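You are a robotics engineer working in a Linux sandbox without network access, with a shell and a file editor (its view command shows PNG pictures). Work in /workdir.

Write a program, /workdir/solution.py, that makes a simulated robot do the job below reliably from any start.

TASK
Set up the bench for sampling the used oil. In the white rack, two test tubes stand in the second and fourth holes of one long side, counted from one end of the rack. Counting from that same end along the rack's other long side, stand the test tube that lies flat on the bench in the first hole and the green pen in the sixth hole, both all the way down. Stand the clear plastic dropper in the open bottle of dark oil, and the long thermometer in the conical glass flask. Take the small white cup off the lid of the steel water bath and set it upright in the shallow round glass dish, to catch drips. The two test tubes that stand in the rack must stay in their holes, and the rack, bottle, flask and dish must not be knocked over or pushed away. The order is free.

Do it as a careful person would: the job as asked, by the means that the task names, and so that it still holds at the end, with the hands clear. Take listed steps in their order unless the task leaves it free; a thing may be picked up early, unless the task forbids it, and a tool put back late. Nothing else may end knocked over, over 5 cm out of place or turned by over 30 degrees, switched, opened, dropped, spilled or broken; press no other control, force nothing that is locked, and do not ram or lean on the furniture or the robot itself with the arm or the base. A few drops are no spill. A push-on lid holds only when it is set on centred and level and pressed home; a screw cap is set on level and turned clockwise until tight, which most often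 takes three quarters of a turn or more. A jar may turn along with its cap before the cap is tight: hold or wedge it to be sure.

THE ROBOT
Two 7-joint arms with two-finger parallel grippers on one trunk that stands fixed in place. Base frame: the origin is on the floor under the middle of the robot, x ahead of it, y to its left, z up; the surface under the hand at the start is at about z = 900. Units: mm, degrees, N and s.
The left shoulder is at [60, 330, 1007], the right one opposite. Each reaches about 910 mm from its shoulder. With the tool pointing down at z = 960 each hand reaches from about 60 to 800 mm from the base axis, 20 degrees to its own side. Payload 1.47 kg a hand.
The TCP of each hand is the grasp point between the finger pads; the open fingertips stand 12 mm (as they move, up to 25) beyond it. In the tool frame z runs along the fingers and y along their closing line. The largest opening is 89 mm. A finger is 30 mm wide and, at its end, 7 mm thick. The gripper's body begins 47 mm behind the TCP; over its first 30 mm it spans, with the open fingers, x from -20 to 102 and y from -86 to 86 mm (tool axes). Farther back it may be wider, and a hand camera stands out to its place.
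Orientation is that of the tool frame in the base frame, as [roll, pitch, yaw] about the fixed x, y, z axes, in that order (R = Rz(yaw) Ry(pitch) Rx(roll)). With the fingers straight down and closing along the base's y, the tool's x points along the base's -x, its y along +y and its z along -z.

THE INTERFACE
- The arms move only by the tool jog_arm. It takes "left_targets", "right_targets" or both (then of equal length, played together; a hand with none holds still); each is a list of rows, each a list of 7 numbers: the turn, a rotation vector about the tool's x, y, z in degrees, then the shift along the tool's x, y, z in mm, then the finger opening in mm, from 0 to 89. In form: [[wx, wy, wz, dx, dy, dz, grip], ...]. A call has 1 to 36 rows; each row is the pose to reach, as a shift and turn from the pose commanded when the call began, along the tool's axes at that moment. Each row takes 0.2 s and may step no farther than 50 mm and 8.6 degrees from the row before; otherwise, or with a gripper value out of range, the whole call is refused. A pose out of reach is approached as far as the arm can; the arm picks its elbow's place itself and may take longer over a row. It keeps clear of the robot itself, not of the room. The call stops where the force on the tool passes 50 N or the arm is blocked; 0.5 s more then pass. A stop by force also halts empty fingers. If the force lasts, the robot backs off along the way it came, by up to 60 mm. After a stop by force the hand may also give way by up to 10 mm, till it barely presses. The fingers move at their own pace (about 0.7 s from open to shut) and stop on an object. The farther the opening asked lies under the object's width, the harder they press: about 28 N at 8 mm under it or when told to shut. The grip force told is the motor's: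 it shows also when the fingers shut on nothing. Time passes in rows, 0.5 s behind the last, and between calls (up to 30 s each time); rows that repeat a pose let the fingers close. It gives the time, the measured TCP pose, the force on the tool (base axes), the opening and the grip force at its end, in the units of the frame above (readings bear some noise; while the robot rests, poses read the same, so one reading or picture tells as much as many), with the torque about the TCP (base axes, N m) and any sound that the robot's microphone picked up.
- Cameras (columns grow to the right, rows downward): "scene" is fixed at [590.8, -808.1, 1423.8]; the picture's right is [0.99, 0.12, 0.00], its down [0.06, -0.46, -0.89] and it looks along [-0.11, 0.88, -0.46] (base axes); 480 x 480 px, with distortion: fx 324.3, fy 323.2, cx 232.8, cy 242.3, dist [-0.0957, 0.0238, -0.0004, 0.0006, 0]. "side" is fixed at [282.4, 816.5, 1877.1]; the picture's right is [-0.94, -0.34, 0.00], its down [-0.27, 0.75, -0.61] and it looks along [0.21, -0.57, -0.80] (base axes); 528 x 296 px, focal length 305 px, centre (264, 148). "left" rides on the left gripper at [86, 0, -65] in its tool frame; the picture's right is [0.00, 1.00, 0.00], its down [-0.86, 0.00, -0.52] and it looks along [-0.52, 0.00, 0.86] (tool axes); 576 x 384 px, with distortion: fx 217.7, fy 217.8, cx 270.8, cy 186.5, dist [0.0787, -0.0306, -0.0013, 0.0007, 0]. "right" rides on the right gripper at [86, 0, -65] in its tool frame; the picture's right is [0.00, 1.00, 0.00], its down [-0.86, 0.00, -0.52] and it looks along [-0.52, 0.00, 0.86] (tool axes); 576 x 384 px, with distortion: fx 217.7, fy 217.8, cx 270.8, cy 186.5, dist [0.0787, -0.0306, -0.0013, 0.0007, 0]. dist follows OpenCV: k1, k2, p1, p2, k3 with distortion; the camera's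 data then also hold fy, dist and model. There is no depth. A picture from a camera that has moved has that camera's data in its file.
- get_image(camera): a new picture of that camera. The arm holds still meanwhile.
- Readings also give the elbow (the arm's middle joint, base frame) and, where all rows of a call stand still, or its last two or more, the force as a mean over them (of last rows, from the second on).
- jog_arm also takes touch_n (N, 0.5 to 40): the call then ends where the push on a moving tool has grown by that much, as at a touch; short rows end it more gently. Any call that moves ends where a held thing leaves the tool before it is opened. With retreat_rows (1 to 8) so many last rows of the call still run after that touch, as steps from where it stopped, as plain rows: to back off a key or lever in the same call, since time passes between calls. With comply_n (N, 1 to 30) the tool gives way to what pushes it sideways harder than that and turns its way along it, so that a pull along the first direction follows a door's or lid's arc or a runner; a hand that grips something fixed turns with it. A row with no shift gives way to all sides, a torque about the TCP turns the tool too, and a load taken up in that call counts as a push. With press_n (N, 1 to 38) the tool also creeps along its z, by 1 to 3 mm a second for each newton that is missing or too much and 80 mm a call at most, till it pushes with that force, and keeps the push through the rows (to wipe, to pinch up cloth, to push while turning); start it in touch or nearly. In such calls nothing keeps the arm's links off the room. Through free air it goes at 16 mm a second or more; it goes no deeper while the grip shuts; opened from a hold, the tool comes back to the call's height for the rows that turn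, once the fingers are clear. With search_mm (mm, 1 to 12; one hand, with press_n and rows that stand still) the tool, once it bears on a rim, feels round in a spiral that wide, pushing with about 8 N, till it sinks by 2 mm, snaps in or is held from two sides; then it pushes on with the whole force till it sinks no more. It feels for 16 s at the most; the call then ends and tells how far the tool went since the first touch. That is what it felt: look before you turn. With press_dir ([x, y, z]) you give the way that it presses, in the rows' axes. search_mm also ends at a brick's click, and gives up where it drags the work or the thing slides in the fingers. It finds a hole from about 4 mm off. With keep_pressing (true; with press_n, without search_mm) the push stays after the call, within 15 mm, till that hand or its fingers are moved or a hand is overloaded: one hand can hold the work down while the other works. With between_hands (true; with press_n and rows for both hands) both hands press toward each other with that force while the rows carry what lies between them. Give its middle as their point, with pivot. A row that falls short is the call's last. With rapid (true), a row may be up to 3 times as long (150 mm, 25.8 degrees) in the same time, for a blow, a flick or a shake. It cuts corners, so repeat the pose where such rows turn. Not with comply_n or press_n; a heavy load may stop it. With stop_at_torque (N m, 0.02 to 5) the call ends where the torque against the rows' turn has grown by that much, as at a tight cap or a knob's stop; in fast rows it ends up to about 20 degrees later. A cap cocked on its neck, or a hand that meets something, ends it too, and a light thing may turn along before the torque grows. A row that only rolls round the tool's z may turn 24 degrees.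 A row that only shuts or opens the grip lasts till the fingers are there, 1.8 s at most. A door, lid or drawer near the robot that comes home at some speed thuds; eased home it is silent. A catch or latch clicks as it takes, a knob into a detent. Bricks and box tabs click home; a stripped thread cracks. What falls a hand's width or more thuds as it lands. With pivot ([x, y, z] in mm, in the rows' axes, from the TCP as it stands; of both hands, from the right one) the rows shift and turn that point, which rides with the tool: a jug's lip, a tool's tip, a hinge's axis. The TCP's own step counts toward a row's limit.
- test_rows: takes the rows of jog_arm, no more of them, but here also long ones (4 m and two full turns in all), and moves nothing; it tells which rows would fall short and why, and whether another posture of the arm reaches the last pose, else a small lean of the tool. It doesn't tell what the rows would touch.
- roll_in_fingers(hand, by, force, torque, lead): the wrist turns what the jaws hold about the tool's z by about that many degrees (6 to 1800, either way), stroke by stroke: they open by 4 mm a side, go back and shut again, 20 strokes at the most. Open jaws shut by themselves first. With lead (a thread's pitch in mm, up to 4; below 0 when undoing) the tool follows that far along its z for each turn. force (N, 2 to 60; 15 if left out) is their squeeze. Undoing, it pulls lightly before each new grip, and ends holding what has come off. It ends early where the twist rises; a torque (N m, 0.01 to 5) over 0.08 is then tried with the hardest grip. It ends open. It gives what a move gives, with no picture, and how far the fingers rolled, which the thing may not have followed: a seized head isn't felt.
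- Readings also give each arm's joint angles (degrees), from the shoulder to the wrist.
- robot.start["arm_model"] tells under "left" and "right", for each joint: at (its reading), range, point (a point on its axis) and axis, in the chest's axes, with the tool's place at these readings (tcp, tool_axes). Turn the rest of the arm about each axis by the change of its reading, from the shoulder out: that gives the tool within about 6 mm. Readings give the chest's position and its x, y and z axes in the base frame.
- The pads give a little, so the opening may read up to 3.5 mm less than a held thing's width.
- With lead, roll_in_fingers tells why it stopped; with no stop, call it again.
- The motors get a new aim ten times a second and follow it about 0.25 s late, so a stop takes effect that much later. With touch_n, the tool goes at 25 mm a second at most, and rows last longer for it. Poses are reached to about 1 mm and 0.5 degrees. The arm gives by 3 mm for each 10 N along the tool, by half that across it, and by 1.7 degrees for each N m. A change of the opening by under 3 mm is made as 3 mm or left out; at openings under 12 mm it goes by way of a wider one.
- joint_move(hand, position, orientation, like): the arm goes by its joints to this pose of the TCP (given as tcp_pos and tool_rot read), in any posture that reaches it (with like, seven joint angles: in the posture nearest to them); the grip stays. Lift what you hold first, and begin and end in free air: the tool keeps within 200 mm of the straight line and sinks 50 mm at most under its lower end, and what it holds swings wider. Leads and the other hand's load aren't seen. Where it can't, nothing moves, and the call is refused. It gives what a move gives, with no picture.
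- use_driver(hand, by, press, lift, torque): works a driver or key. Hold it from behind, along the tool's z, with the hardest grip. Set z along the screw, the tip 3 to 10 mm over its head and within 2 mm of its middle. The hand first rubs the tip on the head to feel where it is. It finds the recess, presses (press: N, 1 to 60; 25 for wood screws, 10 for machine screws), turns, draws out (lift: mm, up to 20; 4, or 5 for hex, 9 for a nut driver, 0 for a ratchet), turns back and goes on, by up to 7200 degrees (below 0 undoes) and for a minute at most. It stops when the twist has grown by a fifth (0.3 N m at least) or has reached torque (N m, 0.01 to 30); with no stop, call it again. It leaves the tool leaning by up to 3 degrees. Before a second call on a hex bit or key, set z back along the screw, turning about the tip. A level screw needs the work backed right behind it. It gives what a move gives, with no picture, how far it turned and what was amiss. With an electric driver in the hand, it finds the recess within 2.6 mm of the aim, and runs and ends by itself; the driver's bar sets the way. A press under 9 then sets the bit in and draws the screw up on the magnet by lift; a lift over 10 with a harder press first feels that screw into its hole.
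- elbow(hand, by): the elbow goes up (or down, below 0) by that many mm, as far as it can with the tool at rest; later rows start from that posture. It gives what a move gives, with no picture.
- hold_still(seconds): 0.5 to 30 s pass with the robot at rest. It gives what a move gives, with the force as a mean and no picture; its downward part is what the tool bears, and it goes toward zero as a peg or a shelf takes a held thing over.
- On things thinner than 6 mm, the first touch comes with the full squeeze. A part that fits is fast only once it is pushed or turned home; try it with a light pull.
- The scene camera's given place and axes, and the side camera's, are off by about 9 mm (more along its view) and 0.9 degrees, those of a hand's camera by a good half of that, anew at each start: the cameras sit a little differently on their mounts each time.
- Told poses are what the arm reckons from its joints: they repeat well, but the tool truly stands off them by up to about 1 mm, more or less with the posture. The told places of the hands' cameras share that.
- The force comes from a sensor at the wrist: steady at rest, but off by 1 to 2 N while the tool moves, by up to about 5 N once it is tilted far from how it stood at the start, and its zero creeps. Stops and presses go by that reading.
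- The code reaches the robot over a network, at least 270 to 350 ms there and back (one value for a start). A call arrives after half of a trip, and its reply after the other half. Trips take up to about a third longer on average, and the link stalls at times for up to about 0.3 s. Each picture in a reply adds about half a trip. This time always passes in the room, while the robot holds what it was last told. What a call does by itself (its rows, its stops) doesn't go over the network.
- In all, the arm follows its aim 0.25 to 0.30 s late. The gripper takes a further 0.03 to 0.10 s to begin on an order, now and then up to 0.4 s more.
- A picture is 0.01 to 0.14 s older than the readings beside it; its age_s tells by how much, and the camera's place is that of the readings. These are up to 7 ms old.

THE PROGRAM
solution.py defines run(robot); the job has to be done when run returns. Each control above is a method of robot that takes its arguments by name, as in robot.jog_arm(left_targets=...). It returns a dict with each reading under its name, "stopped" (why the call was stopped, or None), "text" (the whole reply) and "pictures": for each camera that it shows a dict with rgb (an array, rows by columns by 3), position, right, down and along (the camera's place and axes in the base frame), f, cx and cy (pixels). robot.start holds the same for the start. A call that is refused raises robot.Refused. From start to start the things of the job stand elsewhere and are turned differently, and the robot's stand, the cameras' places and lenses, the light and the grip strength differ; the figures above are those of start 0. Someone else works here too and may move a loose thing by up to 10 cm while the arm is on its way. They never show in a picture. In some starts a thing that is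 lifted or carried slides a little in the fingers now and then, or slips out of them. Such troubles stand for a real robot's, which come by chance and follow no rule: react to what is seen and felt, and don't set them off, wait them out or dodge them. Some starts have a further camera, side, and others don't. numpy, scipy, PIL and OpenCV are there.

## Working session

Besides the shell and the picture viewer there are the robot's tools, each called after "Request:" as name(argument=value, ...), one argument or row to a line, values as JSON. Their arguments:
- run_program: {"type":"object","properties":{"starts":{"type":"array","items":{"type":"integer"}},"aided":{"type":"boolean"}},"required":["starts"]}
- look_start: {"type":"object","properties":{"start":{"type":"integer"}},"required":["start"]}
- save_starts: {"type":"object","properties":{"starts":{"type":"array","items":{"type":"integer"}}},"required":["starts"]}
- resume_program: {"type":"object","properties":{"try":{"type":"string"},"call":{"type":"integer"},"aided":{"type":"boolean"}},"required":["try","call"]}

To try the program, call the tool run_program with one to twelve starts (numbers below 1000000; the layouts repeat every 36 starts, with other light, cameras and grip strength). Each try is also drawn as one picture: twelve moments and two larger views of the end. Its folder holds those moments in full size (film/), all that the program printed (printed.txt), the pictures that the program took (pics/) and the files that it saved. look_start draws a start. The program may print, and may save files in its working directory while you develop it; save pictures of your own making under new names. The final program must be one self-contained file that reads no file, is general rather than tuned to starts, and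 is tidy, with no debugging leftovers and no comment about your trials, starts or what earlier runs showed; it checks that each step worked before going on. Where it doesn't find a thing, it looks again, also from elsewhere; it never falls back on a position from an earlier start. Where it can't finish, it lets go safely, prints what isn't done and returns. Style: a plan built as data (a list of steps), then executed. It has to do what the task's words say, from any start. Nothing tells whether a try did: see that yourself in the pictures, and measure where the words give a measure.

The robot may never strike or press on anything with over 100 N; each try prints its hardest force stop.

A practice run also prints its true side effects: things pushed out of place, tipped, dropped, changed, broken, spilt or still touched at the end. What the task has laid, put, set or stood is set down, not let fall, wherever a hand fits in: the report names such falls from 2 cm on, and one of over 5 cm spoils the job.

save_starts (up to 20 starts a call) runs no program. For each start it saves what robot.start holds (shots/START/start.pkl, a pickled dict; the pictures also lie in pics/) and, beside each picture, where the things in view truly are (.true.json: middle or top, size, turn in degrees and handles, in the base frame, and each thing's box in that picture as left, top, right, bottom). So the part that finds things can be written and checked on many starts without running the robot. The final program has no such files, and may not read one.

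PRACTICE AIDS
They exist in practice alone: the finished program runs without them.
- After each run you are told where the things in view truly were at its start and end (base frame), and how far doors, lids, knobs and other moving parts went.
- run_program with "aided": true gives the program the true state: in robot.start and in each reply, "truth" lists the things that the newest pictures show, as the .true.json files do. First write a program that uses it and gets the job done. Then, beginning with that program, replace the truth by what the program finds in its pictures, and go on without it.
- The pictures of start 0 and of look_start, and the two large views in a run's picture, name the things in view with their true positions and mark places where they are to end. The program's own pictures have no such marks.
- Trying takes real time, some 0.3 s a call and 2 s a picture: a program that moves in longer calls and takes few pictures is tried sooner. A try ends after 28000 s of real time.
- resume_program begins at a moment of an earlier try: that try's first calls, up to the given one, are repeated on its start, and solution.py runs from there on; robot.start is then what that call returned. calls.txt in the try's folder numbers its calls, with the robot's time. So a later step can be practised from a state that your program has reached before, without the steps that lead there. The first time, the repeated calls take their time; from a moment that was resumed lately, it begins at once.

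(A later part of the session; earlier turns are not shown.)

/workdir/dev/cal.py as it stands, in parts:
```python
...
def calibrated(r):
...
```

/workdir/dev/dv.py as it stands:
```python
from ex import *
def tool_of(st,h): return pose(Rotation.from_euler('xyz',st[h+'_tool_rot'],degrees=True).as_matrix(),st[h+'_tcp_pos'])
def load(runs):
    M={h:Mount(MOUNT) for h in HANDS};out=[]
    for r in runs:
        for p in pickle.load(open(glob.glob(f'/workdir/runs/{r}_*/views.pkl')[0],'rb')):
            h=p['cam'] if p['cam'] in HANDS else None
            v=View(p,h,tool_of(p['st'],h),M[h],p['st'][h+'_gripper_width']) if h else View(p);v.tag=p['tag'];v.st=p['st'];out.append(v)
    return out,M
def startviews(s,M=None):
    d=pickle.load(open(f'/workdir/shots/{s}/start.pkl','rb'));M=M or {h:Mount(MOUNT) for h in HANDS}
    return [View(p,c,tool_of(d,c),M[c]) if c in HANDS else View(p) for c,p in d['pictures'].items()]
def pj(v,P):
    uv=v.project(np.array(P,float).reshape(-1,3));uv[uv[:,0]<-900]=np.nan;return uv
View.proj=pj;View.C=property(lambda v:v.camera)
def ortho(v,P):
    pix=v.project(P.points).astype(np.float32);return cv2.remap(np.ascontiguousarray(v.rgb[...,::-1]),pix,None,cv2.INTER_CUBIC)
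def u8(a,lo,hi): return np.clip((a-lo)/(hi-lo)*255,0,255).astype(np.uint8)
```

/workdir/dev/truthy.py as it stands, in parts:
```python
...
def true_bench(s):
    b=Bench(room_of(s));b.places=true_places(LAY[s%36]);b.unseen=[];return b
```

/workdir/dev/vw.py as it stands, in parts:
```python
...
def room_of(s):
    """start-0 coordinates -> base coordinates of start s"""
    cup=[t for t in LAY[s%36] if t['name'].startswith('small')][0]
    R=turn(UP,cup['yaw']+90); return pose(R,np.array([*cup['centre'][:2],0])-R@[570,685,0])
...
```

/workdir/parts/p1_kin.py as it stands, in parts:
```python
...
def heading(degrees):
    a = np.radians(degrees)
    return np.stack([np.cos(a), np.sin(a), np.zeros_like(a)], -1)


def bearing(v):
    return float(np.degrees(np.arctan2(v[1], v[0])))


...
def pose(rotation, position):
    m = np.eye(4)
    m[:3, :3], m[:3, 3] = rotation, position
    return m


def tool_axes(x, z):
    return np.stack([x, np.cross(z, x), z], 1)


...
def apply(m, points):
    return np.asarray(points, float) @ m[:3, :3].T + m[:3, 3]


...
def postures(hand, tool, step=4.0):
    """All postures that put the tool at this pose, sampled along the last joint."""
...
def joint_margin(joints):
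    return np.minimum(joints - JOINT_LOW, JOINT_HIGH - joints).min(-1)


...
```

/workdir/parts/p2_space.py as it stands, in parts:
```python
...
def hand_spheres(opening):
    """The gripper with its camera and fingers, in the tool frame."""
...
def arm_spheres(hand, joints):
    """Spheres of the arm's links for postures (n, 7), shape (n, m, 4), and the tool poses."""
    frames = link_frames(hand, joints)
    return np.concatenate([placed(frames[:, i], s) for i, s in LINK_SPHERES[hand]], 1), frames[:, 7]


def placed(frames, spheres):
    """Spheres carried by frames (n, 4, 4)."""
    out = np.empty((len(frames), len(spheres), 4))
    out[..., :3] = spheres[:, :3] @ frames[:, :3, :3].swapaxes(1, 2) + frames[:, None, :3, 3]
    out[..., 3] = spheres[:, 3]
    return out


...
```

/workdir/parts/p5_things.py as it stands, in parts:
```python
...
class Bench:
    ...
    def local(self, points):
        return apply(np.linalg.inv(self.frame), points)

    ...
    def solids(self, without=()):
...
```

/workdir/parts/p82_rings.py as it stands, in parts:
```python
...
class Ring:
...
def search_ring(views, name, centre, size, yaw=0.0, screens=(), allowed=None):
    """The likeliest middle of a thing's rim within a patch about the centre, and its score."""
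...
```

```bash
cd /workdir; cat parts/p93*; cat dev/aid.py dev/ed.py dev/lib.py dev/nt.sh
```

```text
# ---------------------------------------------------------------- the work

@dataclass
class Hold:
    """What a hand holds, and how: a rod with its grasp and its place in the tool frame, or the cup at a tilt."""
    hand: str
    name: str
    grasp: object
    rod: Rod = None


class Worker(Finder):
    """Takes the things up and puts them where they belong."""

    def __init__(self, robot):
        super().__init__(robot)
        self.hold = None

    def take_over(self, hold, load):
        self.hold, self.arms.load[hold.hand] = hold, load
        del self.bench.places[hold.name]

    def let_go(self, opening, rise):
        hand, self.hold = self.hold.hand, None
        self.arms.load[hand] = None
        self.arms.jog(hand, [shifted(self.arms.tool(hand), rise * UP)] * 3, [opening] * 3)

    def check_hold(self):
        if self.arms.width(self.hold.hand) < (3.0 if self.hold.rod else 2 * CUP_RADIUS - 4.5):
            raise Dropped(f'the {self.hold.name} has left the fingers')

    # ------------------------------------------------------------ rods

    def choose_grasp(self, name, into):
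        """The hand and grasp that best serve both to take the rod and to stand it in its place."""
        rod, best = self.bench.places[name], (np.inf, None, None)
        for cost, grasp in standing_grasps(name):
            for hand in HANDS:
                if cost + 12 > best[0]:
                    break
                taking = self.rate(hand, grasp_ways(self.bench, hand, name, rod, grasp), (name,), EASY_POSTURE)
                if taking and cost + taking[0] + 6 < best[0]:
                    ways = insertion_ways(self.bench, hand, name, into, grasp.held(name, rod))
                    standing = self.rate(hand, ways, (name,), EASY_POSTURE)
                    if standing and cost + taking[0] + standing[0] < best[0]:
                        best = cost + taking[0] + standing[0], hand, grasp
        return best

    def choose_shift(self, name, into):
        """How to lay a rod down where it can be taken for standing: cost, hand, grasp, and its new place."""
        rod, bench = self.bench.places[name], self.bench
        takings, standings = [], []
        for hand in HANDS:
            found = []
            for cost, grasp in shifting_grasps(name):
                if len(found) < 3 or cost + 4 < min(f[0] for f in found):
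                    taking = self.rate(hand, grasp_ways(bench, hand, name, rod, grasp), (name,), EASY_POSTURE)
                    found += [(cost + taking[0], hand, grasp)] if taking else []
            takings += sorted(found, key=lambda f: f[0])[:2]
            for cost, grasp in standing_grasps(name):
                if sum(s[1] == hand and s[0] < cost + 10 for s in standings) > 1:
                    break
                ways = insertion_ways(bench, hand, name, into, grasp.held(name, lying(name, rod.foot, 0)))
                standing = self.rate(hand, ways, (name,), EASY_POSTURE)
                standings += [(cost + standing[0], hand, grasp)] if standing else []
        standings = [s for hand in HANDS for s in sorted((s for s in standings if s[1] == hand), key=lambda s: s[0])[:2]]

        def cheapest(options, spot):
            best = (np.inf, None, None)
            for cost, hand, grasp in sorted(options, key=lambda option: option[0]):
                if cost + 8 < best[0]:
                    step = self.rate(hand, grasp_ways(bench, hand, name, spot, grasp)[:2], (name,), EASY_POSTURE)
                    if step and cost + step[0] < best[0]:
                        best = cost + step[0], hand, grasp
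            return best

        plans = []
        for cost, spot in free_spots(bench, name)[:400] if takings and standings else ():
            second = cheapest(standings, spot)
            first = cheapest(takings, spot) if second[1] else second
            if first[1]:
                plans.append((cost + first[0] + second[0], first[1], first[2], spot))
                if len(plans) == 14:
                    break
        return min(plans, key=lambda plan: plan[0], default=(np.inf, None, None, None))

    def come_over(self, hand, name, grasp, hover):
        """Comes down from the hover, looking on the way; gives the pose to grip at, or None if the rod lies elsewhere."""
        arms, bench, opening = self.arms, self.bench, grasp.opening(name)
        planned = grasp.tool(bench.places[name], opening)
        seen = self.seen_lying(arms.look(hand), name)
        if seen is None and name not in bench.found_again:
            return self.look_again(name)
        rod = bench.places[name] = seen or bench.places[name]
        tool = grasp.tool(rod, opening)
        distance, angle = pose_gap(tool, planned)
        way = (0, [hover, shifted(tool, 30 * UP), tool])
        if distance > 20 or angle > 8 or not clear_ways([way], bench.solids((name, 'bench')), opening, 1.0):
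            return None
        arms.glide(hand, way[1][1:2])
        seen = self.seen_lying(arms.look(hand), name)
        if (seen is None or np.linalg.norm(seen.at(grasp.grip) - rod.at(grasp.grip)) > 20) and name not in bench.found_again:
            arms.glide(hand, [hover])
            return self.look_again(name)
        arms.glide(hand, [shifted(tool, 7 * UP)])
        return tool

    def take_rod(self, hand, name, grasp):
        """Takes the lying rod and lifts it; False if it does not lie where it was thought to."""
        arms, bench, kind, opening = self.arms, self.bench, RODS[name], grasp.opening(name)
        arms.grip(hand, opening)
        hover = self.go(hand, grasp_ways(bench, hand, name, bench.places[name], grasp))[1][0]
        tool = self.come_over(hand, name, grasp, hover)
        if tool is None:
            return False
        bench.found_again.discard(name)
        arms.feel(hand, shifted(tool, -5 * UP))
        landed, back = arms.tool(hand), [shifted(tool, 30 * UP), hover]
        if landed[2, 3] - tool[2, 3] < 2.5:
            seat, snug = shifted(landed, TIP_ROOM * UP), 2 * kind.radius + 4
            if grasp.roll:
                arms.jog(hand, [seat] * 2, [snug] * 2)
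                seat = shifted(seat, grasp.tool(bench.places[name], snug)[:3, 3] - tool[:3, 3])
            arms.jog(hand, [seat] * 3, [arms.opening[hand], 0.0, 0.0])
            note('grip', name, landed[2, 3] - tool[2, 3], arms.width(hand))
            if (2 * kind.radius - 4 if grasp.grip in kind.grips else 4.0) < arms.width(hand) < 2 * kind.radius + 4:
                held = grasp.held(name, bench.places[name])
                self.take_over(Hold(hand, name, grasp, held), rod_spheres(name, held))
                arms.glide(hand, back)
                self.check_hold()
                return True
            arms.grip(hand, opening)
        note('missed', name, landed[2, 3] - tool[2, 3])
        arms.glide(hand, back)
        self.find_anew(name)
        return False

    def look_again(self, name):
        """Finds a thing anew, and notes if it has not moved after all."""
        before = middle_of(name, self.bench.places[name])
        self.find_anew(name)
        if np.linalg.norm(middle_of(name, self.bench.places[name]) - before) < 8:
            self.bench.found_again.add(name)

    def lay_rod(self, spot):
        arms, hand, name, grasp = self.arms, self.hold.hand, self.hold.name, self.hold.grasp
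        hover, low, down = self.go(hand, grasp_ways(self.bench, hand, name, spot, grasp))[1]
        arms.glide(hand, [low, shifted(down, 14 * UP)])
        for force in (2.5, 7.0):
            if arms.tool(hand)[2, 3] > down[2, 3] + 4:
                arms.feel(hand, shifted(down, -5 * UP), force)
        self.let_go(grasp.opening(name), 1.0 + abs(grasp.roll) / 8)
        self.bench.places[name] = spot
        arms.glide(hand, [low, hover])

    def insert(self, into):
        """Stands the held rod in its place; where it meets the rim, it is tried as if it had turned in the fingers."""
        arms, bench, hand, name, held = self.arms, self.bench, self.hold.hand, self.hold.name, self.hold.rod
        best = self.rate(hand, insertion_ways(bench, hand, name, into, held))
        if not best:
            raise Setback('there is no way into the ' + into)
        self.refresh(into, hand, bench.mouth(name, into)[0], best[1])
        azimuth, lean = self.go(hand, insertion_ways(bench, hand, name, into, held))[2]
        if self.has_moved(hand, into):
            self.find_anew(into)
            azimuth, lean = self.go(hand, insertion_ways(bench, hand, name, into, held))[2]
        mouth, lever = bench.mouth(name, into)[0], self.hold.grasp.grip
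        for offset in np.array([0, 1, -1, 2, -2, 3, -3]) * MOUTH_STEP[into]:
            turned = held.turned(lever, np.degrees(offset / lever))
            above, down, back, _ = insertion(bench, name, into, turned, azimuth, lean)
            axis = unit(above[:3, 3] - down[:3, 3])
            near = shifted(above, (mouth[2] + 18 - CARRY_Z) / axis[2] * axis)
            arms.glide(hand, [near])
            arms.look(hand)  # DEV
            arms.feel(hand, shifted(down, -20 * axis))
            self.check_hold()
            left = (arms.tool(hand)[:3, 3] - down[:3, 3]) @ axis
            note('left to go', name, offset, left)
            if left < 18:
                self.let_go(release_opening(name), 0.5)
                bench.stood[name] = into
                back = shifted(back, max(left, 0.0) * axis)
                return arms.glide(hand, [back, shifted(back, 60 * UP)], 15.0)
            arms.glide(hand, [near], 15.0)
        arms.glide(hand, [above])
        raise Setback(f'the {name} does not go into the {into}')

    def stand(self, name, into):
        """Takes a rod and stands it in its place; one that lies awkwardly is first laid down elsewhere."""
        shifted_already = False
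        for _ in range(6):
            cost, hand, grasp = self.choose_grasp(name, into)
            note('grasp', name, cost, hand, grasp)
            if hand is None or (cost > 45 and not shifted_already):
                shift_cost, shifter, first, spot = self.choose_shift(name, into)
                note('shift', name, shift_cost, shifter, first)
                if shift_cost < cost:
                    if self.take_rod(shifter, name, first):
                        self.lay_rod(spot)
                        shifted_already = True
                    continue
            if hand is None:
                break
            if self.take_rod(hand, name, grasp):
                return self.insert(into)
        raise Setback('there is no way to take the ' + name)

    # ------------------------------------------------------------ the cup

    def cup_ways_at(self, rim, tilt):
        return cup_ways(self.bench, rim, tilt, ('bath',) if rim[2] > LID_Z else ('bench', 'dish'))

    def in_dish(self):
        return np.r_[self.bench.places['dish'][:2], VESSELS['dish'].floor_z + CUP_HEIGHT]

    def choose_cup_grasp(self):
        best = (np.inf, None, None)
        for tilt, hand in product(CUP_TILTS + STRETCHED_TILTS, HANDS):
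            if tilt in STRETCHED_TILTS and best[2] in CUP_TILTS:
                break
            taking = self.rate(hand, self.cup_ways_at(self.bench.places['cup'], tilt), ('cup',), EASY_POSTURE)
            setting = taking and self.rate(hand, self.cup_ways_at(self.in_dish(), tilt), ('cup',), EASY_POSTURE)
            if setting and taking[0] + setting[0] < best[0]:
                best = taking[0] + setting[0], hand, tilt
        return best

    def take_cup(self, hand, tilt):
        """Takes the cup and lifts it; False if it does not stand where it was thought to."""
        arms, bench = self.arms, self.bench
        arms.grip(hand, CUP_OPENING)
        _, (away, _, _), (azimuth, _) = self.go(hand, self.cup_ways_at(bench.places['cup'], tilt))
        for height in (48, 25):
            rim, score, _ = self.search('cup', [arms.look(hand)], bench.places['cup'], 16)
            note('stands', 'cup', rim, score)
            if score > 0.6 * SURE['cup']:
                bench.places['cup'] = rim
            elif 'cup' not in bench.found_again:
                arms.glide(hand, [away])
                self.look_again('cup')
                return False
            arms.glide(hand, [cup_grasp(bench.places['cup'], azimuth, tilt, height)])
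        grasp, lifted = (cup_grasp(bench.places['cup'], azimuth, tilt, height) for height in (0, 48))
        bench.found_again.discard('cup')
        arms.feel(hand, grasp)
        back = [lifted, away]
        if arms.tool(hand)[2, 3] < grasp[2, 3] + 3 and -4.5 < arms.grip(hand, 2 * CUP_RADIUS - 6) - 2 * CUP_RADIUS < 3:
            self.take_over(Hold(hand, 'cup', tilt), np.array([[*cup_in_hand(tilt), 24.0]]))
            arms.glide(hand, back)
            self.check_hold()
            return True
        note('missed', 'cup', arms.tool(hand)[2, 3] - grasp[2, 3], arms.width(hand))
        arms.grip(hand, CUP_OPENING)
        arms.glide(hand, back)
        self.find_anew('cup')
        return False

    def put_cup(self, rim, into=None):
        arms, hand, tilt = self.arms, self.hold.hand, self.hold.grasp
        _, (away, lifted, down), (azimuth, _) = self.go(hand, self.cup_ways_at(rim, tilt))
        if into and self.has_moved(hand, into):
            raise Setback(f'the {into} has been moved')
        arms.glide(hand, [lifted, cup_grasp(rim, azimuth, tilt, 18)])
        arms.feel(hand, cup_grasp(rim, azimuth, tilt, -6), 2.5)
        self.check_hold()
        note('left to go', 'cup', arms.tool(hand)[2, 3] - down[2, 3])
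        if arms.tool(hand)[2, 3] > down[2, 3] + 8:
            arms.glide(hand, [lifted, away])
            raise Setback('the cup came down on something')
        self.let_go(CUP_OPENING, 0.5)
        self.bench.places['cup'] = rim
        arms.glide(hand, [lifted, away])

    def set_upright(self, name, into):
        for _ in range(4):
            _, hand, tilt = self.choose_cup_grasp()
            note('cup', hand, tilt)
            if hand is None:
                break
            if self.take_cup(hand, tilt):
                best = self.rate(hand, self.cup_ways_at(self.in_dish(), tilt))
                self.refresh(into, hand, self.bench.places[into], best[1] if best else None)
                self.put_cup(self.in_dish(), into)
                self.bench.stood[name] = into
                return
        raise Setback('there is no way to take the cup')

    # ------------------------------------------------------------ steps, and what to do after a setback

    def free_hand(self):
        """Lays down what is still held on a free part of the bench, or notes where it was lost."""
        arms, bench, hold = self.arms, self.bench, self.hold
        if hold is None:
            return
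        with suppress(Dropped):
            arms.call('hold_still', seconds=1.0)
            self.check_hold()
            for _, spot in free_spots(bench, hold.name if hold.rod else 'pen')[:120]:
                rim = np.r_[middle_of('pen', spot)[:2], BENCH_Z + CUP_HEIGHT]
                ways = grasp_ways(bench, hold.hand, hold.name, spot, hold.grasp) if hold.rod else self.cup_ways_at(rim, hold.grasp)
                if self.rate(hold.hand, ways):
                    return self.lay_rod(spot) if hold.rod else self.put_cup(rim)
            raise Setback(f'there is no place to lay the {hold.name} down')
        below = apply(arms.tool(hold.hand), arms.load[hold.hand][:, :3].mean(0))
        on_lid = bench.furniture['bath'][0].distance(np.r_[below[:2], LID_Z - 30]) < 0
        bench.lost[hold.name] = np.r_[below[:2], LID_Z if on_lid else BENCH_Z]
        self.let_go(40.0, 0.0)

    def attempt(self, step):
        """One try at a step, with a look at what came of it."""
        bench = self.bench
        self.free_hand()
        for name in (step.into, step.thing):
            if name not in bench.places:
                self.find_anew(name)
        bench.stood.pop(step.thing, None)
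        getattr(self, step.action)(step.thing, step.into)
        if not self.is_in_place(step.thing, step.into):
            bench.lost[step.thing] = np.r_[bench.mouth(step.thing, step.into)[0][:2], BENCH_Z]
            bench.places.pop(step.thing, None)
            raise Setback(f'the {step.thing} is not to be seen in its place')

    def carry_out(self, step):
        """Tries a step till it is done; gives what went wrong in the end, or None."""
        for _ in range(TRIES):
            try:
                return self.attempt(step)
            except (Setback, self.arms.robot.Refused) as setback:
                note('SETBACK', type(setback).__name__, setback)
                trouble = setback
                if isinstance(setback, Missing):
                    break
        return str(trouble)

    def withdraw(self):
        """Sets down what is still held, and takes both arms away from the work."""
        with suppress(Setback, self.arms.robot.Refused):
            self.free_hand()
        for hand in HANDS:
            with suppress(Setback, self.arms.robot.Refused):
                self.park(hand)


@dataclass(frozen=True)
class Step:
    action: str
    thing: str
    into: str


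# The tall thermometer comes last, so that it is not in the way of the rest.
PLAN = [
    Step('stand', 'test tube', 'rack'),
    Step('stand', 'pen', 'rack'),
    Step('stand', 'dropper', 'bottle'),
    Step('set_upright', 'cup', 'dish'),
    Step('stand', 'thermometer', 'flask'),
]
TRIES = 3
ROUNDS = 2  # a step that has failed is taken up again after the others


def run(robot):
    worker = Worker(robot)
    worker.get_bearings()
    open_steps = dict.fromkeys(PLAN)
    for _ in range(ROUNDS):
        open_steps = {step: trouble for step in open_steps if (trouble := worker.carry_out(step))}
    worker.withdraw()
    for step, trouble in open_steps.items():
        print(f'Not done: the {step.thing} in the {step.into} ({trouble}).')
from truthy import *
import lib,traceback
class Tap:
    """records calls and pictures"""
    def __init__(s,robot):
        s.robot=robot;s.start=robot.start;s.Refused=robot.Refused;s.calls=[];s.truth=robot.start.get('truth');s.n=0;s.time=0
    def __getattr__(s,n):
        def f(**k):
            t=time.time()
            try: r=getattr(s.robot,n)(**k)
            except s.robot.Refused as e: s.calls.append((n,k,{'refused':str(e)},None,0));lib.note('refused',n,str(e)[:40]);raise
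            s.truth=r.get('truth',s.truth);s.n+=1;s.time=r.get('time',s.time)
            s.calls.append((n,k,{a:b for a,b in r.items() if a not in('pictures','truth')},r.get('truth'),time.time()-t))
            if r.get('stopped') and 'as was asked' not in r['stopped']: lib.note('STOP',r['stopped'][:160])
            return r
        return f
def start_no(): return int(os.getcwd().split('start')[-1])
LOG=[];NOTES=[];TAP=[]
_view=Arms.view
def view(self,camera,picture):
    v=_view(self,camera,picture);tap=TAP[0]
    LOG.append(dict(picture=picture,hand=v.hand,tool=v.tool,opening=v.opening,load=v.load,truth=tap.truth,call=tap.n,joints={h:self.joints(h) for h in HANDS},hold=bool(W) and W[0].hold and dict(name=W[0].hold.name,grasp=W[0].hold.grasp,rod=W[0].hold.rod),tag=' '.join(f.name for f in traceback.extract_stack()[-7:-2])));return v
Arms.view=view
W=[];_init=Worker.__init__
def init(s,r): _init(s,r);W.append(s)
Worker.__init__=init
def fmt(name,x):
    T=true_places(TAP[0].truth or LAY[start_no()%36]) if name else {}
    if isinstance(x,Rack):
        t=true_places(LAY[start_no()%36])['rack'];return 'e%.1f'%max(np.linalg.norm(x.hole(k,False)-t.hole(k,False)) for k in(1,6))
    if isinstance(x,Rod):
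        if name not in T: return 'e?'
        b=T[name];d=middle_of(name,x)-middle_of(name,b);return 'e%.0f,%.1f,%.0fd'%(d@b.axis,d@np.cross(UP,b.axis),wrap(bearing(x.axis)-bearing(b.axis)))
    if isinstance(x,np.ndarray): return 'e%.1f'%np.linalg.norm((x-T[name])[:2]) if name in T else 'e?'
    if isinstance(x,Grasp): return 'g%.0f p%.0f%s%s'%(x.grip,x.pitch,' cf'*x.camera_at_foot,' r%.0f'%x.roll if x.roll else '')
    if isinstance(x,float): return '%.2f'%x if abs(x)<1 else '%.1f'%x
    return str(x)
def note(*a):
    name=next((x for x in a if isinstance(x,str) and x in SURE),None)
    NOTES.append('%d v%d t%.0f '%(TAP[0].n,len(LOG)-1,TAP[0].time)+' '.join(fmt(name,x) for x in a))
    open('notes.txt','w').write('\n'.join(NOTES)+'\n')
    if a[0] in('SETBACK','STOP','missed'): print(NOTES[-1])
lib.note=note
def run(robot):
    tap=Tap(robot);TAP[:]=[tap];W.clear();LOG.clear();NOTES.clear();t0=time.time()
    try: lib.run(tap)
    finally:
        pickle.dump(LOG,open('views.pkl','wb'));pickle.dump(tap.calls,open('calls.pkl','wb'))
        if W: pickle.dump({h:W[0].arms.mounts[h].change for h in HANDS},open('mounts.pkl','wb'))
        print('real',round(time.time()-t0),'in calls',round(sum(c[4] for c in tap.calls)))
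def sub(p,*pairs):
    p='/workdir/parts/'+p.removesuffix('.py')+'.py' if not p.startswith('/') else p
    s=open(p).read()
    for a,b in pairs:
        assert s.count(a)>=1,(p,a)
        s=s.replace(a,b)
    open(p,'w').write(s)
import glob,os,sys,pickle,json,time
for _f in sorted(glob.glob('/workdir/parts/p*.py')):
    exec(compile(open(_f).read(),_f,'exec'))
np.set_printoptions(precision=2,suppress=True,linewidth=200)
def note(*a): pass
# notes of a run, compact
cut -d' ' -f2,4- /workdir/runs/$(printf %03d ${1%.*})_start${1#*.}/notes.txt | grep -E "${2:-.}" | sed 's/test tube/tube/; s/thermometer/ther/; s/dropper/drop/; s/left to go/LEFT/' | tr '\n' '|'; echo
```

```bash
cd /workdir; cp -r parts dev/bak/ctx6_start; cat dev/c2.py; echo ------; cat dev/c3.py; echo -----; cat dev/dry.py; cat dev/dr.sh; bash dev/nt.sh 12.392 'cup|SETB'
```

```text
from truthy import *
for n,h in((26,'right'),(32,'right')):
  B=true_bench(n);c=B.places['cup'];yaw=bearing(B.frame[:3,0])
  S=B.solids(('cup',));S2=B.solids(('cup','bath'));lid=B.furniture['bath']
  for beyond,up in((6,8),(6,10)):
    print(n,h,'tip beyond',beyond,up)
    for tilt in (56,59,62,64,66,68,71):
        row=''
        for az in range(34,75,5):
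            cs,sn=np.cos(np.radians(tilt)),np.sin(np.radians(tilt));R=tool_axes(cs*heading(az+yaw)+sn*UP,sn*heading(az+yaw)-cs*UP)
            T=pose(R,c-R@[-up,0,TIP-beyond]);q=postures(h,T,2.)
            if not len(q): continue
            sp=placed(T[None],hand_spheres(40.))
            row+=' %d:%d/%d/%d(%d)'%(az,gap(sp,S2)[0],gap(sp,lid)[0],gap(arm_spheres(h,q)[0][:,BASE_COLUMN:],S).max(),joint_margin(q).max())
        if row: print(tilt,row)
------
from cal import *
ims=[]
H=np.array(eval(sys.argv[1]),float)
for r,idx in(('11.302',(47,48,50,51)),('11.300',(42,44,45,63))):
    vs,M=calibrated(r);F=room_of(startno(r))
    for i in idx:
        v=vs[i];k=4
        c=v.project(apply(F,[[550,650,1205]]))[0].astype(int);x0,y0=np.clip(c-[45,50],0,[576-90,384-100])
        im=cv2.resize(np.ascontiguousarray(v.rgb[y0:y0+100,x0:x0+90,::-1]),None,fx=k,fy=k,interpolation=cv2.INTER_CUBIC)
        for a,b in zip(H,H[1:]):
            for p in(v.project(apply(F,np.linspace(a,b,1+int(np.linalg.norm(a-b)/10)+1)))+.5-[x0,y0])*k: cv2.circle(im,(int(p[0]),int(p[1])),2,(0,0,255),-1)
        cv2.putText(im,'%s %d '%(r,i)+str(apply(np.linalg.inv(F),v.eye).round()),(3,14),0,.45,(255,0,0));ims.append(im)
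cv2.imwrite('a.png',grid(ims,4))
-----
# kinematic stand-in for the robot, with the truth for eyes, to check the planning
import re
from aid import *
import aid
class Dry:
    class Refused(Exception): pass
    def __init__(s,n):
        s.start=pickle.load(open(f'/workdir/shots/{n}/start.pkl','rb'));s.start['truth']=LAY[n];s.q={h:np.array(s.start[h+'_joint angles']) for h in HANDS};s.w={h:89 for h in HANDS};s.t=0;s.last={}
    def rd(s,st=None):
        r={'time':round(s.t),'stopped':st}
        for h in HANDS:
            T=link_frames(h,s.q[h])[7]
            with warnings.catch_warnings():
                warnings.simplefilter('ignore');e=Rotation.from_matrix(T[:3,:3]).as_euler('xyz',degrees=True)
            r.update({h+'_tcp_pos':T[:3,3],h+'_tool_rot':e,h+'_joint angles':s.q[h],h+'_gripper_width':s.w[h],h+'_wrist_force':[0,0,0]})
        return r
    def hold_still(s,seconds): return s.rd()
    def get_image(s,camera): return {'pictures':{camera:s.start['pictures'][camera]}}
    def joint_move(s,hand,position,orientation,like): s.t+=1.3+np.abs(s.q[hand]-like).max()/45;s.q[hand]=np.array(like);return s.rd()
    def jog_arm(s,touch_n=None,**k):
        (key,rows),=k.items();h=key.split('_')[0];T=link_frames(h,s.q[h])[7];rows=np.array(rows)
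        if touch_n and len(rows)>2: rows=rows[:-(1 if not(W[0].hold and W[0].hold.rod and len(rows)>20) else 7)]
        tr,ok=follow(h,[s.q[h]],[T@pose(Rotation.from_rotvec(r[:3],degrees=True).as_matrix(),r[3:6]) for r in rows]);s.q[h]=tr[0,-1];s.t+=.8+.2*len(rows)
        if not ok[0]: lib.note('follow not ok',str(s.q[h].round()))
        g=rows[-1,6];s.w[h]=29 if g==24 else g if g>12 else 13;return s.rd()
K={}
def search(s,name,views,centre=None,size=None):
    p=s.bench.places.get(name,K[name])
    if name=='cup' and centre is not None and np.linalg.norm((centre-p)[:2])>np.max(size)/2+5: return centre,0.,1.
    sees=max(float(v.worth(middle_of(name,p),3.6)*(v.sees(middle_of(name,p)))) for v in views)
    return p,.8*(sees>.3),1.
Worker.search=search
Worker.sight=lambda s,n,v,z:(s.bench.places[n],.8)
Worker.seen_lying=lambda s,v,n:s.bench.places[n]
Worker.sight_rack=lambda s,v,f:True
lib.search_ring=lambda *a:(None,.8);lib.standing_likeness=lambda *a:.8
lib.fit_mount_to_fingers=lambda v:None;lib.refit_mounts=lambda m:{}
lib.search_rack=lambda *a:(K['rack'].frame,.8);lib.find_standing_tubes=lambda *a:(K['rack'],.8)
lib.find_bench=lambda *a:K['room']
def quick(s):
    s.bench=Bench(K['room']);s.choose_rests();s.bench.unseen=[];s.bench.places.update({k:v for k,v in K.items() if k not in('room','cup')})
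if __name__=='__main__':
  os.makedirs(f'/tmp/dry{os.getpid()}',exist_ok=True);os.chdir(f'/tmp/dry{os.getpid()}')
  if 'q' in os.environ.get('M',''): Worker.get_bearings=quick
  if 'c' in os.environ.get('M',''): lib.PLAN[:]=[p for p in lib.PLAN if p.thing=='cup']
  for n in eval(sys.argv[1]):
    if n==11: continue
    K.clear();K.update(true_places(LAY[n]),room=room_of(n))
    aid.start_no=lambda:n;print('==',n,flush=True);run(Dry(n))
    print(' '.join('['+' '.join(x.split()[3:])+']' for x in NOTES if re.search(os.environ.get('G','grasp|shift|cup (l|r|N)|follow'),x)),NOTES[-1].split()[1:3],flush=True)
export OMP_NUM_THREADS=1; (timeout 570 python dry.py "$1" > o1.txt 2>&1 &  timeout 570 python dry.py "$2" > o2.txt 2>&1; wait); cat o1.txt o2.txt | sed 's/ in calls 0//; s/test tube/tube/g; s/thermometer/ther/g; s/dropper/drop/g; s/grasp //g' | tr '\n' '|' | sed 's/==/\n/g'
v44 cup e4.0 0.51 1.0|v44 cup right 68|v45 stands cup e2.9 0.39|v46 stands cup e3.3 0.49|v46 missed cup 5.5 43.7|v47 cup e2.3 0.35 1.0|v47 cup right 68|v48 stands cup e3.2 0.32|v49 stands cup e3.1 0.50|v49 missed cup 5.8 43.7|v50 cup e3.2 0.32 1.0|v50 cup right 68|v51 stands cup e2.9 0.36|v52 stands cup e3.4 0.58|v52 missed cup 5.4 43.7|v53 cup e3.7 0.29 1.0|v54 cup e3.4 0.35 1.0|v54 cup right 68|v55 stands cup e3.3 0.33|v56 stands cup e2.8 0.46|v56 missed cup 5.2 43.7|v57 cup e3.9 0.29 1.0|v58 cup e3.2 0.37 1.0|v58 SETBACK Setback there is no way to take the cup|v58 cup right 68|v59 stands cup e3.9 0.28|v60 stands cup e2.7 0.51|v60 missed cup 5.2 43.7|v61 cup e4.3 0.30 1.0|v62 cup e4.1 0.30 1.0|v62 cup right 68|v63 stands cup e1.8 0.31|v64 stands cup e4.1 0.53|v64 missed cup 5.4 43.7|v65 cup e3.4 0.29 1.0|v66 cup e3.2 0.37 1.0|v66 cup right 68|v67 stands cup e3.6 0.32|v68 stands cup e2.6 0.48|v68 missed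 cup 5.2 43.7|v69 cup e3.7 0.33 1.0|v69 cup right 68|v70 stands cup e2.8 0.39|v71 stands cup e2.8 0.48|v71 missed cup 5.5 43.7|v72 cup e4.0 0.30 1.0|v72 SETBACK Setback there is no way to take the cup|v72 cup right 68|v73 stands cup e2.7 0.37|v74 stands cup e2.4 0.55|v74 missed cup 5.4 43.7|v75 cup e3.9 0.30 1.0|v75 cup right 68|v76 stands cup e2.7 0.44|v77 stands cup e2.7 0.47|v77 missed cup 5.5 43.7|v78 cup e3.5 0.38 1.0|v78 cup right 68|v79 stands cup e2.9 0.31|v80 stands cup e3.0 0.55|v80 missed cup 5.3 43.7|v81 cup e4.6 0.32 1.0|v81 cup right 68|v82 stands cup e2.8 0.37|v83 stands cup e2.6 0.40|v83 missed cup 5.5 43.7|v84 cup e4.5 0.33 1.0|v84 SETBACK Setback there is no way to take the cup|v90 cup right 68|v91 stands cup e2.9 0.41|v92 stands cup e3.2 0.52|v92 missed cup 5.4 43.7|v93 cup e4.4 0.29 1.0|v94 cup e4.0 0.32 1.0|v94 cup right 68|v95 stands cup e3.0 0.38|v96 stands cup e2.5 0.48|v96 missed cup 5.0 43.7|v97 cup e4.2 0.31 1.0|v97 cup right 68|v98 stands cup e3.4 0.38|v99 stands cup e3.0 0.54|v99 missed cup 5.4 43.7|v100 cup e3.6 0.28 1.0|v101 cup e4.2 0.29 1.0|v102 cup e4.5 0.19 1.0|v103 cup e4.0 0.25 1.0|v103 cup right 68|v104 stands cup e3.6 0.25|v105 stands cup e3.0 0.48|v105 missed cup 5.5 43.7|v106 cup e3.5 0.29 1.0|v107 cup e3.3 0.36 1.0|v107 SETBACK Setback there is no way to take the cup|v107 cup right 68|v108 stands cup e3.5 0.36|v109 stands cup e2.8 0.58|v109 missed cup 5.4 43.7|v110 cup e4.0 0.31 1.0|v110 cup right 68|v111 stands cup e3.8 0.35|v112 stands cup e4.0 0.51|v112 missed cup 5.4 43.7|v113 cup e3.6 0.35 1.0|v113 cup right 68|v114 stands cup e3.5 0.37|v115 stands cup e2.4 0.51|v115 missed cup 5.4 43.7|v116 cup e3.2 0.31 1.0|v116 cup right 68|v117 stands cup e3.3 0.33|v118 stands cup e2.9 0.53|v118 missed cup 5.3 43.7|v119 cup e4.5 0.32 1.0|v119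 SETBACK Setback there is no way to take the cup|v119 cup right 68|v120 stands cup e3.0 0.41|v121 stands cup e3.1 0.51|v121 missed cup 5.8 43.7|v122 cup e3.7 0.34 1.0|v122 cup right 68|v123 stands cup e4.1 0.37|v124 stands cup e3.3 0.48|v124 missed cup 5.5 43.7|v125 cup e2.6 0.40 1.0|v125 cup right 68|v126 stands cup e3.8 0.28|v127 stands cup e3.3 0.54|v127 missed cup 5.4 43.7|v128 cup e3.7 0.30 1.0|v128 cup right 68|v129 stands cup e4.0 0.34|v130 stands cup e3.1 0.57|v130 missed cup 5.1 43.7|v131 cup e4.3 0.29 1.0|v132 cup e4.0 0.33 1.0|v132 SETBACK Setback there is no way to take the cup|
```

```bash
cd /workdir; cat dev/truthy.py dev/cal.py dev/sv.py; ls runs/012_start392; sed -n 160,180p runs/012_start392/calls.txt | cut -c1-200
```

```text
from dv import *
NAMES={'pen':'pen','dropper':'dropper','lab thermometer':'thermometer','used engine oil bottle':'bottle','conical flask':'flask','petri dish':'dish','small white cup':'cup','test tube rack':'rack'}
def tdir(t):
    return heading(t['yaw'])*np.cos(np.radians(t['tilt']))+UP*np.sin(np.radians(t['tilt']))
def true_rod(name,t):
    d=tdir(t)*(1 if name in('test tube','thermometer') else -1)
    return Rod(np.array(t['centre'])-d*RODS[name].length/2,d)
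def true_places(things,old=None):
    P=dict(old or {});rk=[np.array(t['top']) for t in things if t['name']=='rk'];st=[]
    for t in things:
        n=NAMES.get(t['name'])
        if t['name']=='test tube':
            if abs(t['tilt'])<45 : n='test tube'
            else: st.append(np.array(t['centre']))
        if n in RODS: P[n]=true_rod(n,t)
        elif n in VESSELS: P[n]=np.r_[t['centre'][:2],VESSELS[n].rim_z]
        elif n=='cup': P[n]=np.r_[t['centre'][:2],t['foot_top_z'][1]]
    if len(rk)==2 and len(st)>=2 and 'rack' not in P:
        mid=(rk[0]+rk[1])/2;u=unit(rk[1]-rk[0]);m=np.mean(st[:2],0)
        if (m-mid)@u>0: u=-u
        n=np.cross(UP,u);side=int(np.sign((m-mid)@n))
        P['rack']=Rack(pose(turn(UP,bearing(u)),np.r_[(mid+16*side*n)[:2],HOLE_LEVEL]),side)
    return P
def true_bench(s):
    b=Bench(room_of(s));b.places=true_places(LAY[s%36]);b.unseen=[];return b
from lg import *
def startno(r): return int(rundir(r).split('start')[-1])
def first_truth(r): return true_places(LAY[startno(r)%36])
def is_survey(v): return v.hand and (v.call==0 or 'survey' in v.tag or 'find_rack' in v.tag)
def calibrated(r):
    vs,M=mkviews(r);P=first_truth(r);f=rundir(r)+'/mounts.pkl'
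    if os.path.exists(f):
        for h,c in pickle.load(open(f,'rb')).items(): M[h].change=c
        return vs,M
    for v in vs[:4]:
        if v.hand and v.call==0: fit_mount_to_fingers(v)
    for v in vs: v.layers={}
    w=Worker.__new__(Worker);w.rack_visit=0;fr=P['rack'].frame
    for v in vs:
        if is_survey(v) and v.worth(fr[:3,3],2.8)>.6: w.sight_rack(v,fr)
    refit_mounts([M[h] for h in HANDS])
    for v in vs: v.layers={}
    pickle.dump({h:M[h].change for h in HANDS},open(f,'wb'))
    return vs,M
R10=[f'10.{s}' for s in range(200,208)];R9=['8','9.100','9.115','9.130','9.159']
R11=['11.300','11.301','11.302','11.305'];R12=['12.385','12.386','12.392','12.362','12.381','12.387']
# show views: sv.py "[(run,idx),...]" cols scale
from cal import *
ims=[];cache={}
for r,i in eval(sys.argv[1]):
    if r not in cache: cache[r]=logs(r)
    l=cache[r][i];k=float(sys.argv[3]);im=cv2.resize(np.ascontiguousarray(l['picture']['rgb'][...,::-1]),None,fx=k,fy=k,interpolation=cv2.INTER_AREA);cv2.putText(im,f'{r} v{i} {l["hand"]}',(3,12),0,.4,(0,0,255));ims.append(im)
cv2.imwrite('a.png',grid(ims,int(sys.argv[2])))
calls.pkl
calls.txt
film
film.png
mounts.pkl
notes.txt
pics
printed.txt
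solution.py
views.pkl
160 388.1 s jog_arm
161 390.5 s jog_arm
162 392.5 s joint_move
163 392.8 s get_image
164 395.2 s joint_move
165 396.9 s joint_move
166 398.2 s joint_move
167 398.5 s get_image
168 401.9 s jog_arm
169 404.5 s joint_move
170 405.8 s joint_move
171 406.1 s get_image
172 407.5 s jog_arm
173 407.8 s get_image
174 409.2 s jog_arm
175 412.0 s jog_arm
176 413.0 s jog_arm
177 414.8 s jog_arm
178 416.3 s joint_move
179 416.6 s get_image
180 419.9 s jog_arm
```

```bash
cd /workdir/dev; cat > c4.py <<'E'
from truthy import *
for n in (26,32):
    B=true_bench(n);c=B.places['cup'];print(n,B.frame[:3,3],bearing(B.frame[:3,0]),c,B.local(c),'dish',B.places['dish'],{h:(np.linalg.norm(c-SHOULDER[h]).round(),B.local(SHOULDER[h])) for h in HANDS})
    print([t for t in LAY[n] if 'cup' in t['name']])
E
python c4.py; python c2.py; python sv.py "[('12.392',44),('12.392',45),('12.392',46)]" 3 1
```

```text
26 [ -35.42 -105.32    0.  ] -45.00000000000001 [ 852.  -24. 1208.] [ 570.  685. 1208.] dish [542. -59. 914.] {'left': (np.float64(890.0), array([-240.34,  375.29, 1007.  ])), 'right': (np.float64(873.0), array([ 226.35,  -91.4 , 1007.  ]))}
[{'name': 'small white cup', 'centre': [852.0, -24.0, 1198.0], 'size': [30.0, 29.0, 21.0], 'yaw': -135.0, 'tilt': 0, 'foot_top_z': [1187.0, 1208.0]}]
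32 [  -0.42 -141.32    0.  ] -45.00000000000001 [ 887.  -60. 1208.] [ 570.  685. 1208.] dish [630. -67. 914.] {'left': (np.float64(936.0), array([-290.55,  375.99, 1007.  ])), 'right': (np.float64(893.0), array([ 176.14,  -90.7 , 1007.  ]))}
[{'name': 'small white cup', 'centre': [887.0, -60.0, 1198.0], 'size': [30.0, 29.0, 21.0], 'yaw': -135.0, 'tilt': 0, 'foot_top_z': [1187.0, 1208.0]}]
26 right tip beyond 6 8
62  54:4/13/48(11) 59:4/13/44(16) 64:0/13/41(17) 69:-9/13/37(17) 74:-17/13/32(15)
64  49:1/13/48(13) 54:1/13/43(19) 59:1/13/38(21) 64:0/13/34(23) 69:-10/13/31(23) 74:-19/13/27(21)
66  44:0/10/49(12) 49:0/10/43(19) 54:-1/10/37(23) 59:-1/10/32(26) 64:0/10/27(27) 69:-10/10/23(27) 74:-20/10/21(26)
68  39:-4/6/52(6) 44:0/6/45(18) 49:-3/6/38(24) 54:-3/6/32(27) 59:-3/6/26(29) 64:-3/6/20(30) 69:-10/6/15(30) 74:-20/6/12(29)
71  39:-6/0/47(17) 44:-3/0/38(24) 49:-6/0/30(29) 54:-8/0/25(32) 59:-7/0/18(34) 64:-7/0/12(34) 69:-8/0/5(34) 74:-17/0/0(33)
26 right tip beyond 6 10
62  54:6/15/49(9) 59:5/15/45(14) 64:0/15/42(15) 69:-8/15/37(15) 74:-16/15/32(13)
64  49:3/15/49(11) 54:3/15/43(17) 59:3/15/39(20) 64:0/15/35(21) 69:-10/15/33(21) 74:-18/15/27(20)
66  44:2/12/50(9) 49:1/12/44(18) 54:0/12/38(22) 59:0/12/33(25) 64:-1/12/28(26) 69:-10/12/24(26) 74:-20/12/22(24)
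68  39:-2/8/51(0) 44:0/8/46(17) 49:-1/8/39(23) 54:-2/8/33(26) 59:-1/8/27(28) 64:-1/8/21(29) 69:-10/8/17(29) 74:-21/8/14(28)
71  39:-4/1/48(16) 44:-2/1/38(23) 49:-5/1/32(28) 54:-6/1/25(31) 59:-5/1/20(33) 64:-5/1/13(34) 69:-9/1/6(34) 74:-18/1/1(33)
32 right tip beyond 6 8
66  59:-1/10/21(1) 64:0/10/16(3)
68  54:-3/6/23(10) 59:-3/6/17(13) 64:-3/6/13(13) 69:-10/6/8(12) 74:-20/6/0(7)
71  44:-3/0/31(6) 49:-6/0/21(14) 54:-8/0/14(18) 59:-7/0/7(20) 64:-7/0/2(21) 69:-8/0/-1(20) 74:-17/0/-8(17)
32 right tip beyond 6 10
68  54:-2/8/23(7) 59:-1/8/18(11) 64:-1/8/14(11) 69:-10/8/7(10) 74:-21/8/0(3)
71  49:-5/1/23(13) 54:-6/1/15(17) 59:-5/1/9(19) 64:-5/1/3(19) 69:-9/1/0(18) 74:-18/1/-7(16)
```

View /workdir/dev/a.png

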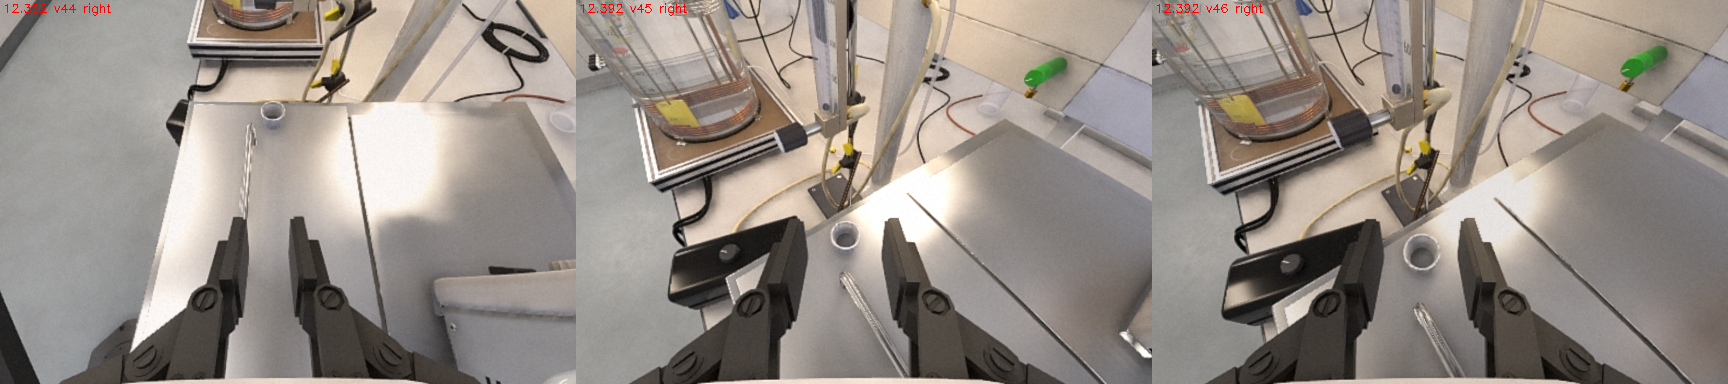

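```bash
cd /workdir/dev; cat > c5.py <<'E'
from cal import *
vs,M=calibrated('12.392');F=room_of(32)
c=true_bench(32).places['cup']
for i in (44,45,46,48,49,51,52):
    p,s=search_ring([vs[i]],'cup on the lid',c,20)
    print(i,((p-c)@F[:3,:3]).round(1),round(s,2), apply(np.linalg.inv(F),vs[i].eye).round())
# triangulate
for z in (1203,1205,1207,1209,1211):
    RINGS['cup on the lid']=(Ring(float(z),13.5,3.0,-0.12),)
    print(z,[((search_ring([vs[i]],'cup on the lid',c,24)[0]-c)@F[:3,:3]).round(1)[:2] for i in (44,45,46,47,50)])
B=true_bench(32);yaw=-45;h='right';S=B.solids(('cup',));S2=B.solids(('cup','bath'))
print(pickle.load(open('/workdir/shots/32/start.pkl','rb'))['arm_model']['right']['joints'][3] if 'joints' in pickle.load(open('/workdir/shots/32/start.pkl','rb'))['arm_model']['right'] else pickle.load(open('/workdir/shots/32/start.pkl','rb'))['arm_model']['right'])
for up,beyond in((9,6),(10.5,4),(9,3),(10,2)):
  print(up,beyond)
  for tilt in (62,63,64,65,66,67,68):
    row=''
    for az in (54,58,61,64):
        cs,sn=np.cos(np.radians(tilt)),np.sin(np.radians(tilt));R=tool_axes(cs*heading(az+yaw)+sn*UP,sn*heading(az+yaw)-cs*UP)
        T=pose(R,c-R@[-up,0,TIP-beyond]);q=postures(h,T,2.)
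        if not len(q): continue
        sp=placed(T[None],hand_spheres(44.))
        row+=' %d:%.1f/%d(%d)'%(az,gap(sp,S2)[0],gap(arm_spheres(h,q)[0][:,BASE_COLUMN:],S).max(),joint_margin(q).max())
    if row: print(tilt,'h%.1f'%(T[2,3]+47*cs-20*sn-1228),'corner %.1f'%(apply(T,[-15,0,TIP])[2]-1208),row)
E
python c5.py
```

```text
44 [-3.9  0.1 -1. ] 0.5 [ 569.  491. 1413.]
45 [-3.3  0.3 -1. ] 0.38 [ 518.  611. 1409.]
46 [-2.9  1.6 -1. ] 0.53 [ 533.  634. 1378.]
48 [-3.1  1.1 -1. ] 0.34 [ 519.  610. 1409.]
49 [-2.4  1.9 -1. ] 0.49 [ 533.  634. 1378.]
51 [-2.8  1.  -1. ] 0.35 [ 518.  611. 1410.]
52 [-2.6  2.1 -1. ] 0.57 [ 534.  635. 1377.]
1203 [array([-4.2,  3.6]), array([-2.6,  1.9]), array([-2.6,  2.7]), array([-1.9,  1.4]), array([-3.4,  2.2])]
1205 [array([-4. ,  1.9]), array([-2.9,  1.2]), array([-2.5,  2.3]), array([-2.7,  0.6]), array([-3.6,  1.4])]
1207 [array([-3.9,  0.1]), array([-3.3,  0.3]), array([-2.9,  1.6]), array([-2.6, -0.7]), array([-4. ,  0.2])]
1209 [array([-3.9, -1.6]), array([-3.4, -0.2]), array([-3.3,  1. ]), array([-3.1, -1.7]), array([-4.5, -0.9])]
1211 [array([-3.9, -3.5]), array([-3.8, -1. ]), array([-3.6,  0.5]), array([-3.3, -2.8]), array([-4.7, -1.8])]
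{'at': [-56.37, -28.41, 19.7, 88.57, 10.45, 118.01, 146.05], 'range': [[-175.0, 175.0], [-116.0, 118.0], [-175.0, 175.0], [-3.0, 181.0], [-175.0, 175.0], [-95.0, 178.0], [-175.0, 175.0]], 'point': [[60.0, -330.0, 0.0], [60.0, -330.0, 0.0], [-17.2, -213.9, 257.7], [21.6, -240.3, 281.2], [250.6, -377.4, 509.4], [250.6, -377.4, 509.4], [313.7, -419.9, 412.4]], 'axis': [[0.0, 0.0, 1.0], [0.8326, 0.5538, 0.0], [-0.2635, 0.3962, 0.8795], [0.6198, 0.7682, -0.1604], [0.7324, -0.4928, 0.4697], [0.5584, 0.8296, -0.0003], [-0.0001, -0.0003, -1.0]], 'slides': [False, False, False, False, False, False, False], 'tcp': [313.7, -420.0, 262.6], 'tool_axes': [[-1.0, 0.0, 0.0001], [0.0, 1.0, -0.0003], [-0.0001, -0.0003, -1.0]]}
9 6
67 h-4.2 corner -7.9  58:-1.4/22(7) 61:-1.6/19(8) 64:-1.2/16(8)
68 h-5.4 corner -7.8  54:-2.9/23(8) 58:-2.7/19(11) 61:-2.9/16(12) 64:-2.5/14(12)
10.5 4
66 h-0.9 corner -5.7  61:1.9/20(0) 64:-0.3/17(1)
67 h-2.1 corner -5.7  54:0.6/28(2) 58:0.8/24(7) 61:0.6/22(9) 64:-0.4/18(9)
68 h-3.2 corner -5.7  54:-0.8/26(9) 58:-0.5/21(12) 61:-0.8/18(13) 64:-0.5/16(13)
9 3
66 h-1.9 corner -6.7  58:1.2/27(5) 61:1.0/25(7) 64:0.3/20(7)
67 h-3.0 corner -6.7  54:-0.4/28(7) 58:-0.1/24(11) 61:-0.4/22(12) 64:-0.2/19(12)
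68 h-4.2 corner -6.7  54:-1.8/26(12) 58:-1.4/21(14) 61:-1.8/18(15) 64:-1.6/16(15)
10 2
66 h-0.5 corner -5.4  58:2.6/28(5) 61:2.3/26(7) 64:0.6/22(7)
67 h-1.7 corner -5.4  54:0.9/29(7) 58:1.2/26(11) 61:0.9/23(12) 64:0.5/20(12)
68 h-2.9 corner -5.4  54:-0.5/27(12) 58:-0.1/23(14) 61:-0.5/19(15) 64:-0.4/17(15)
```

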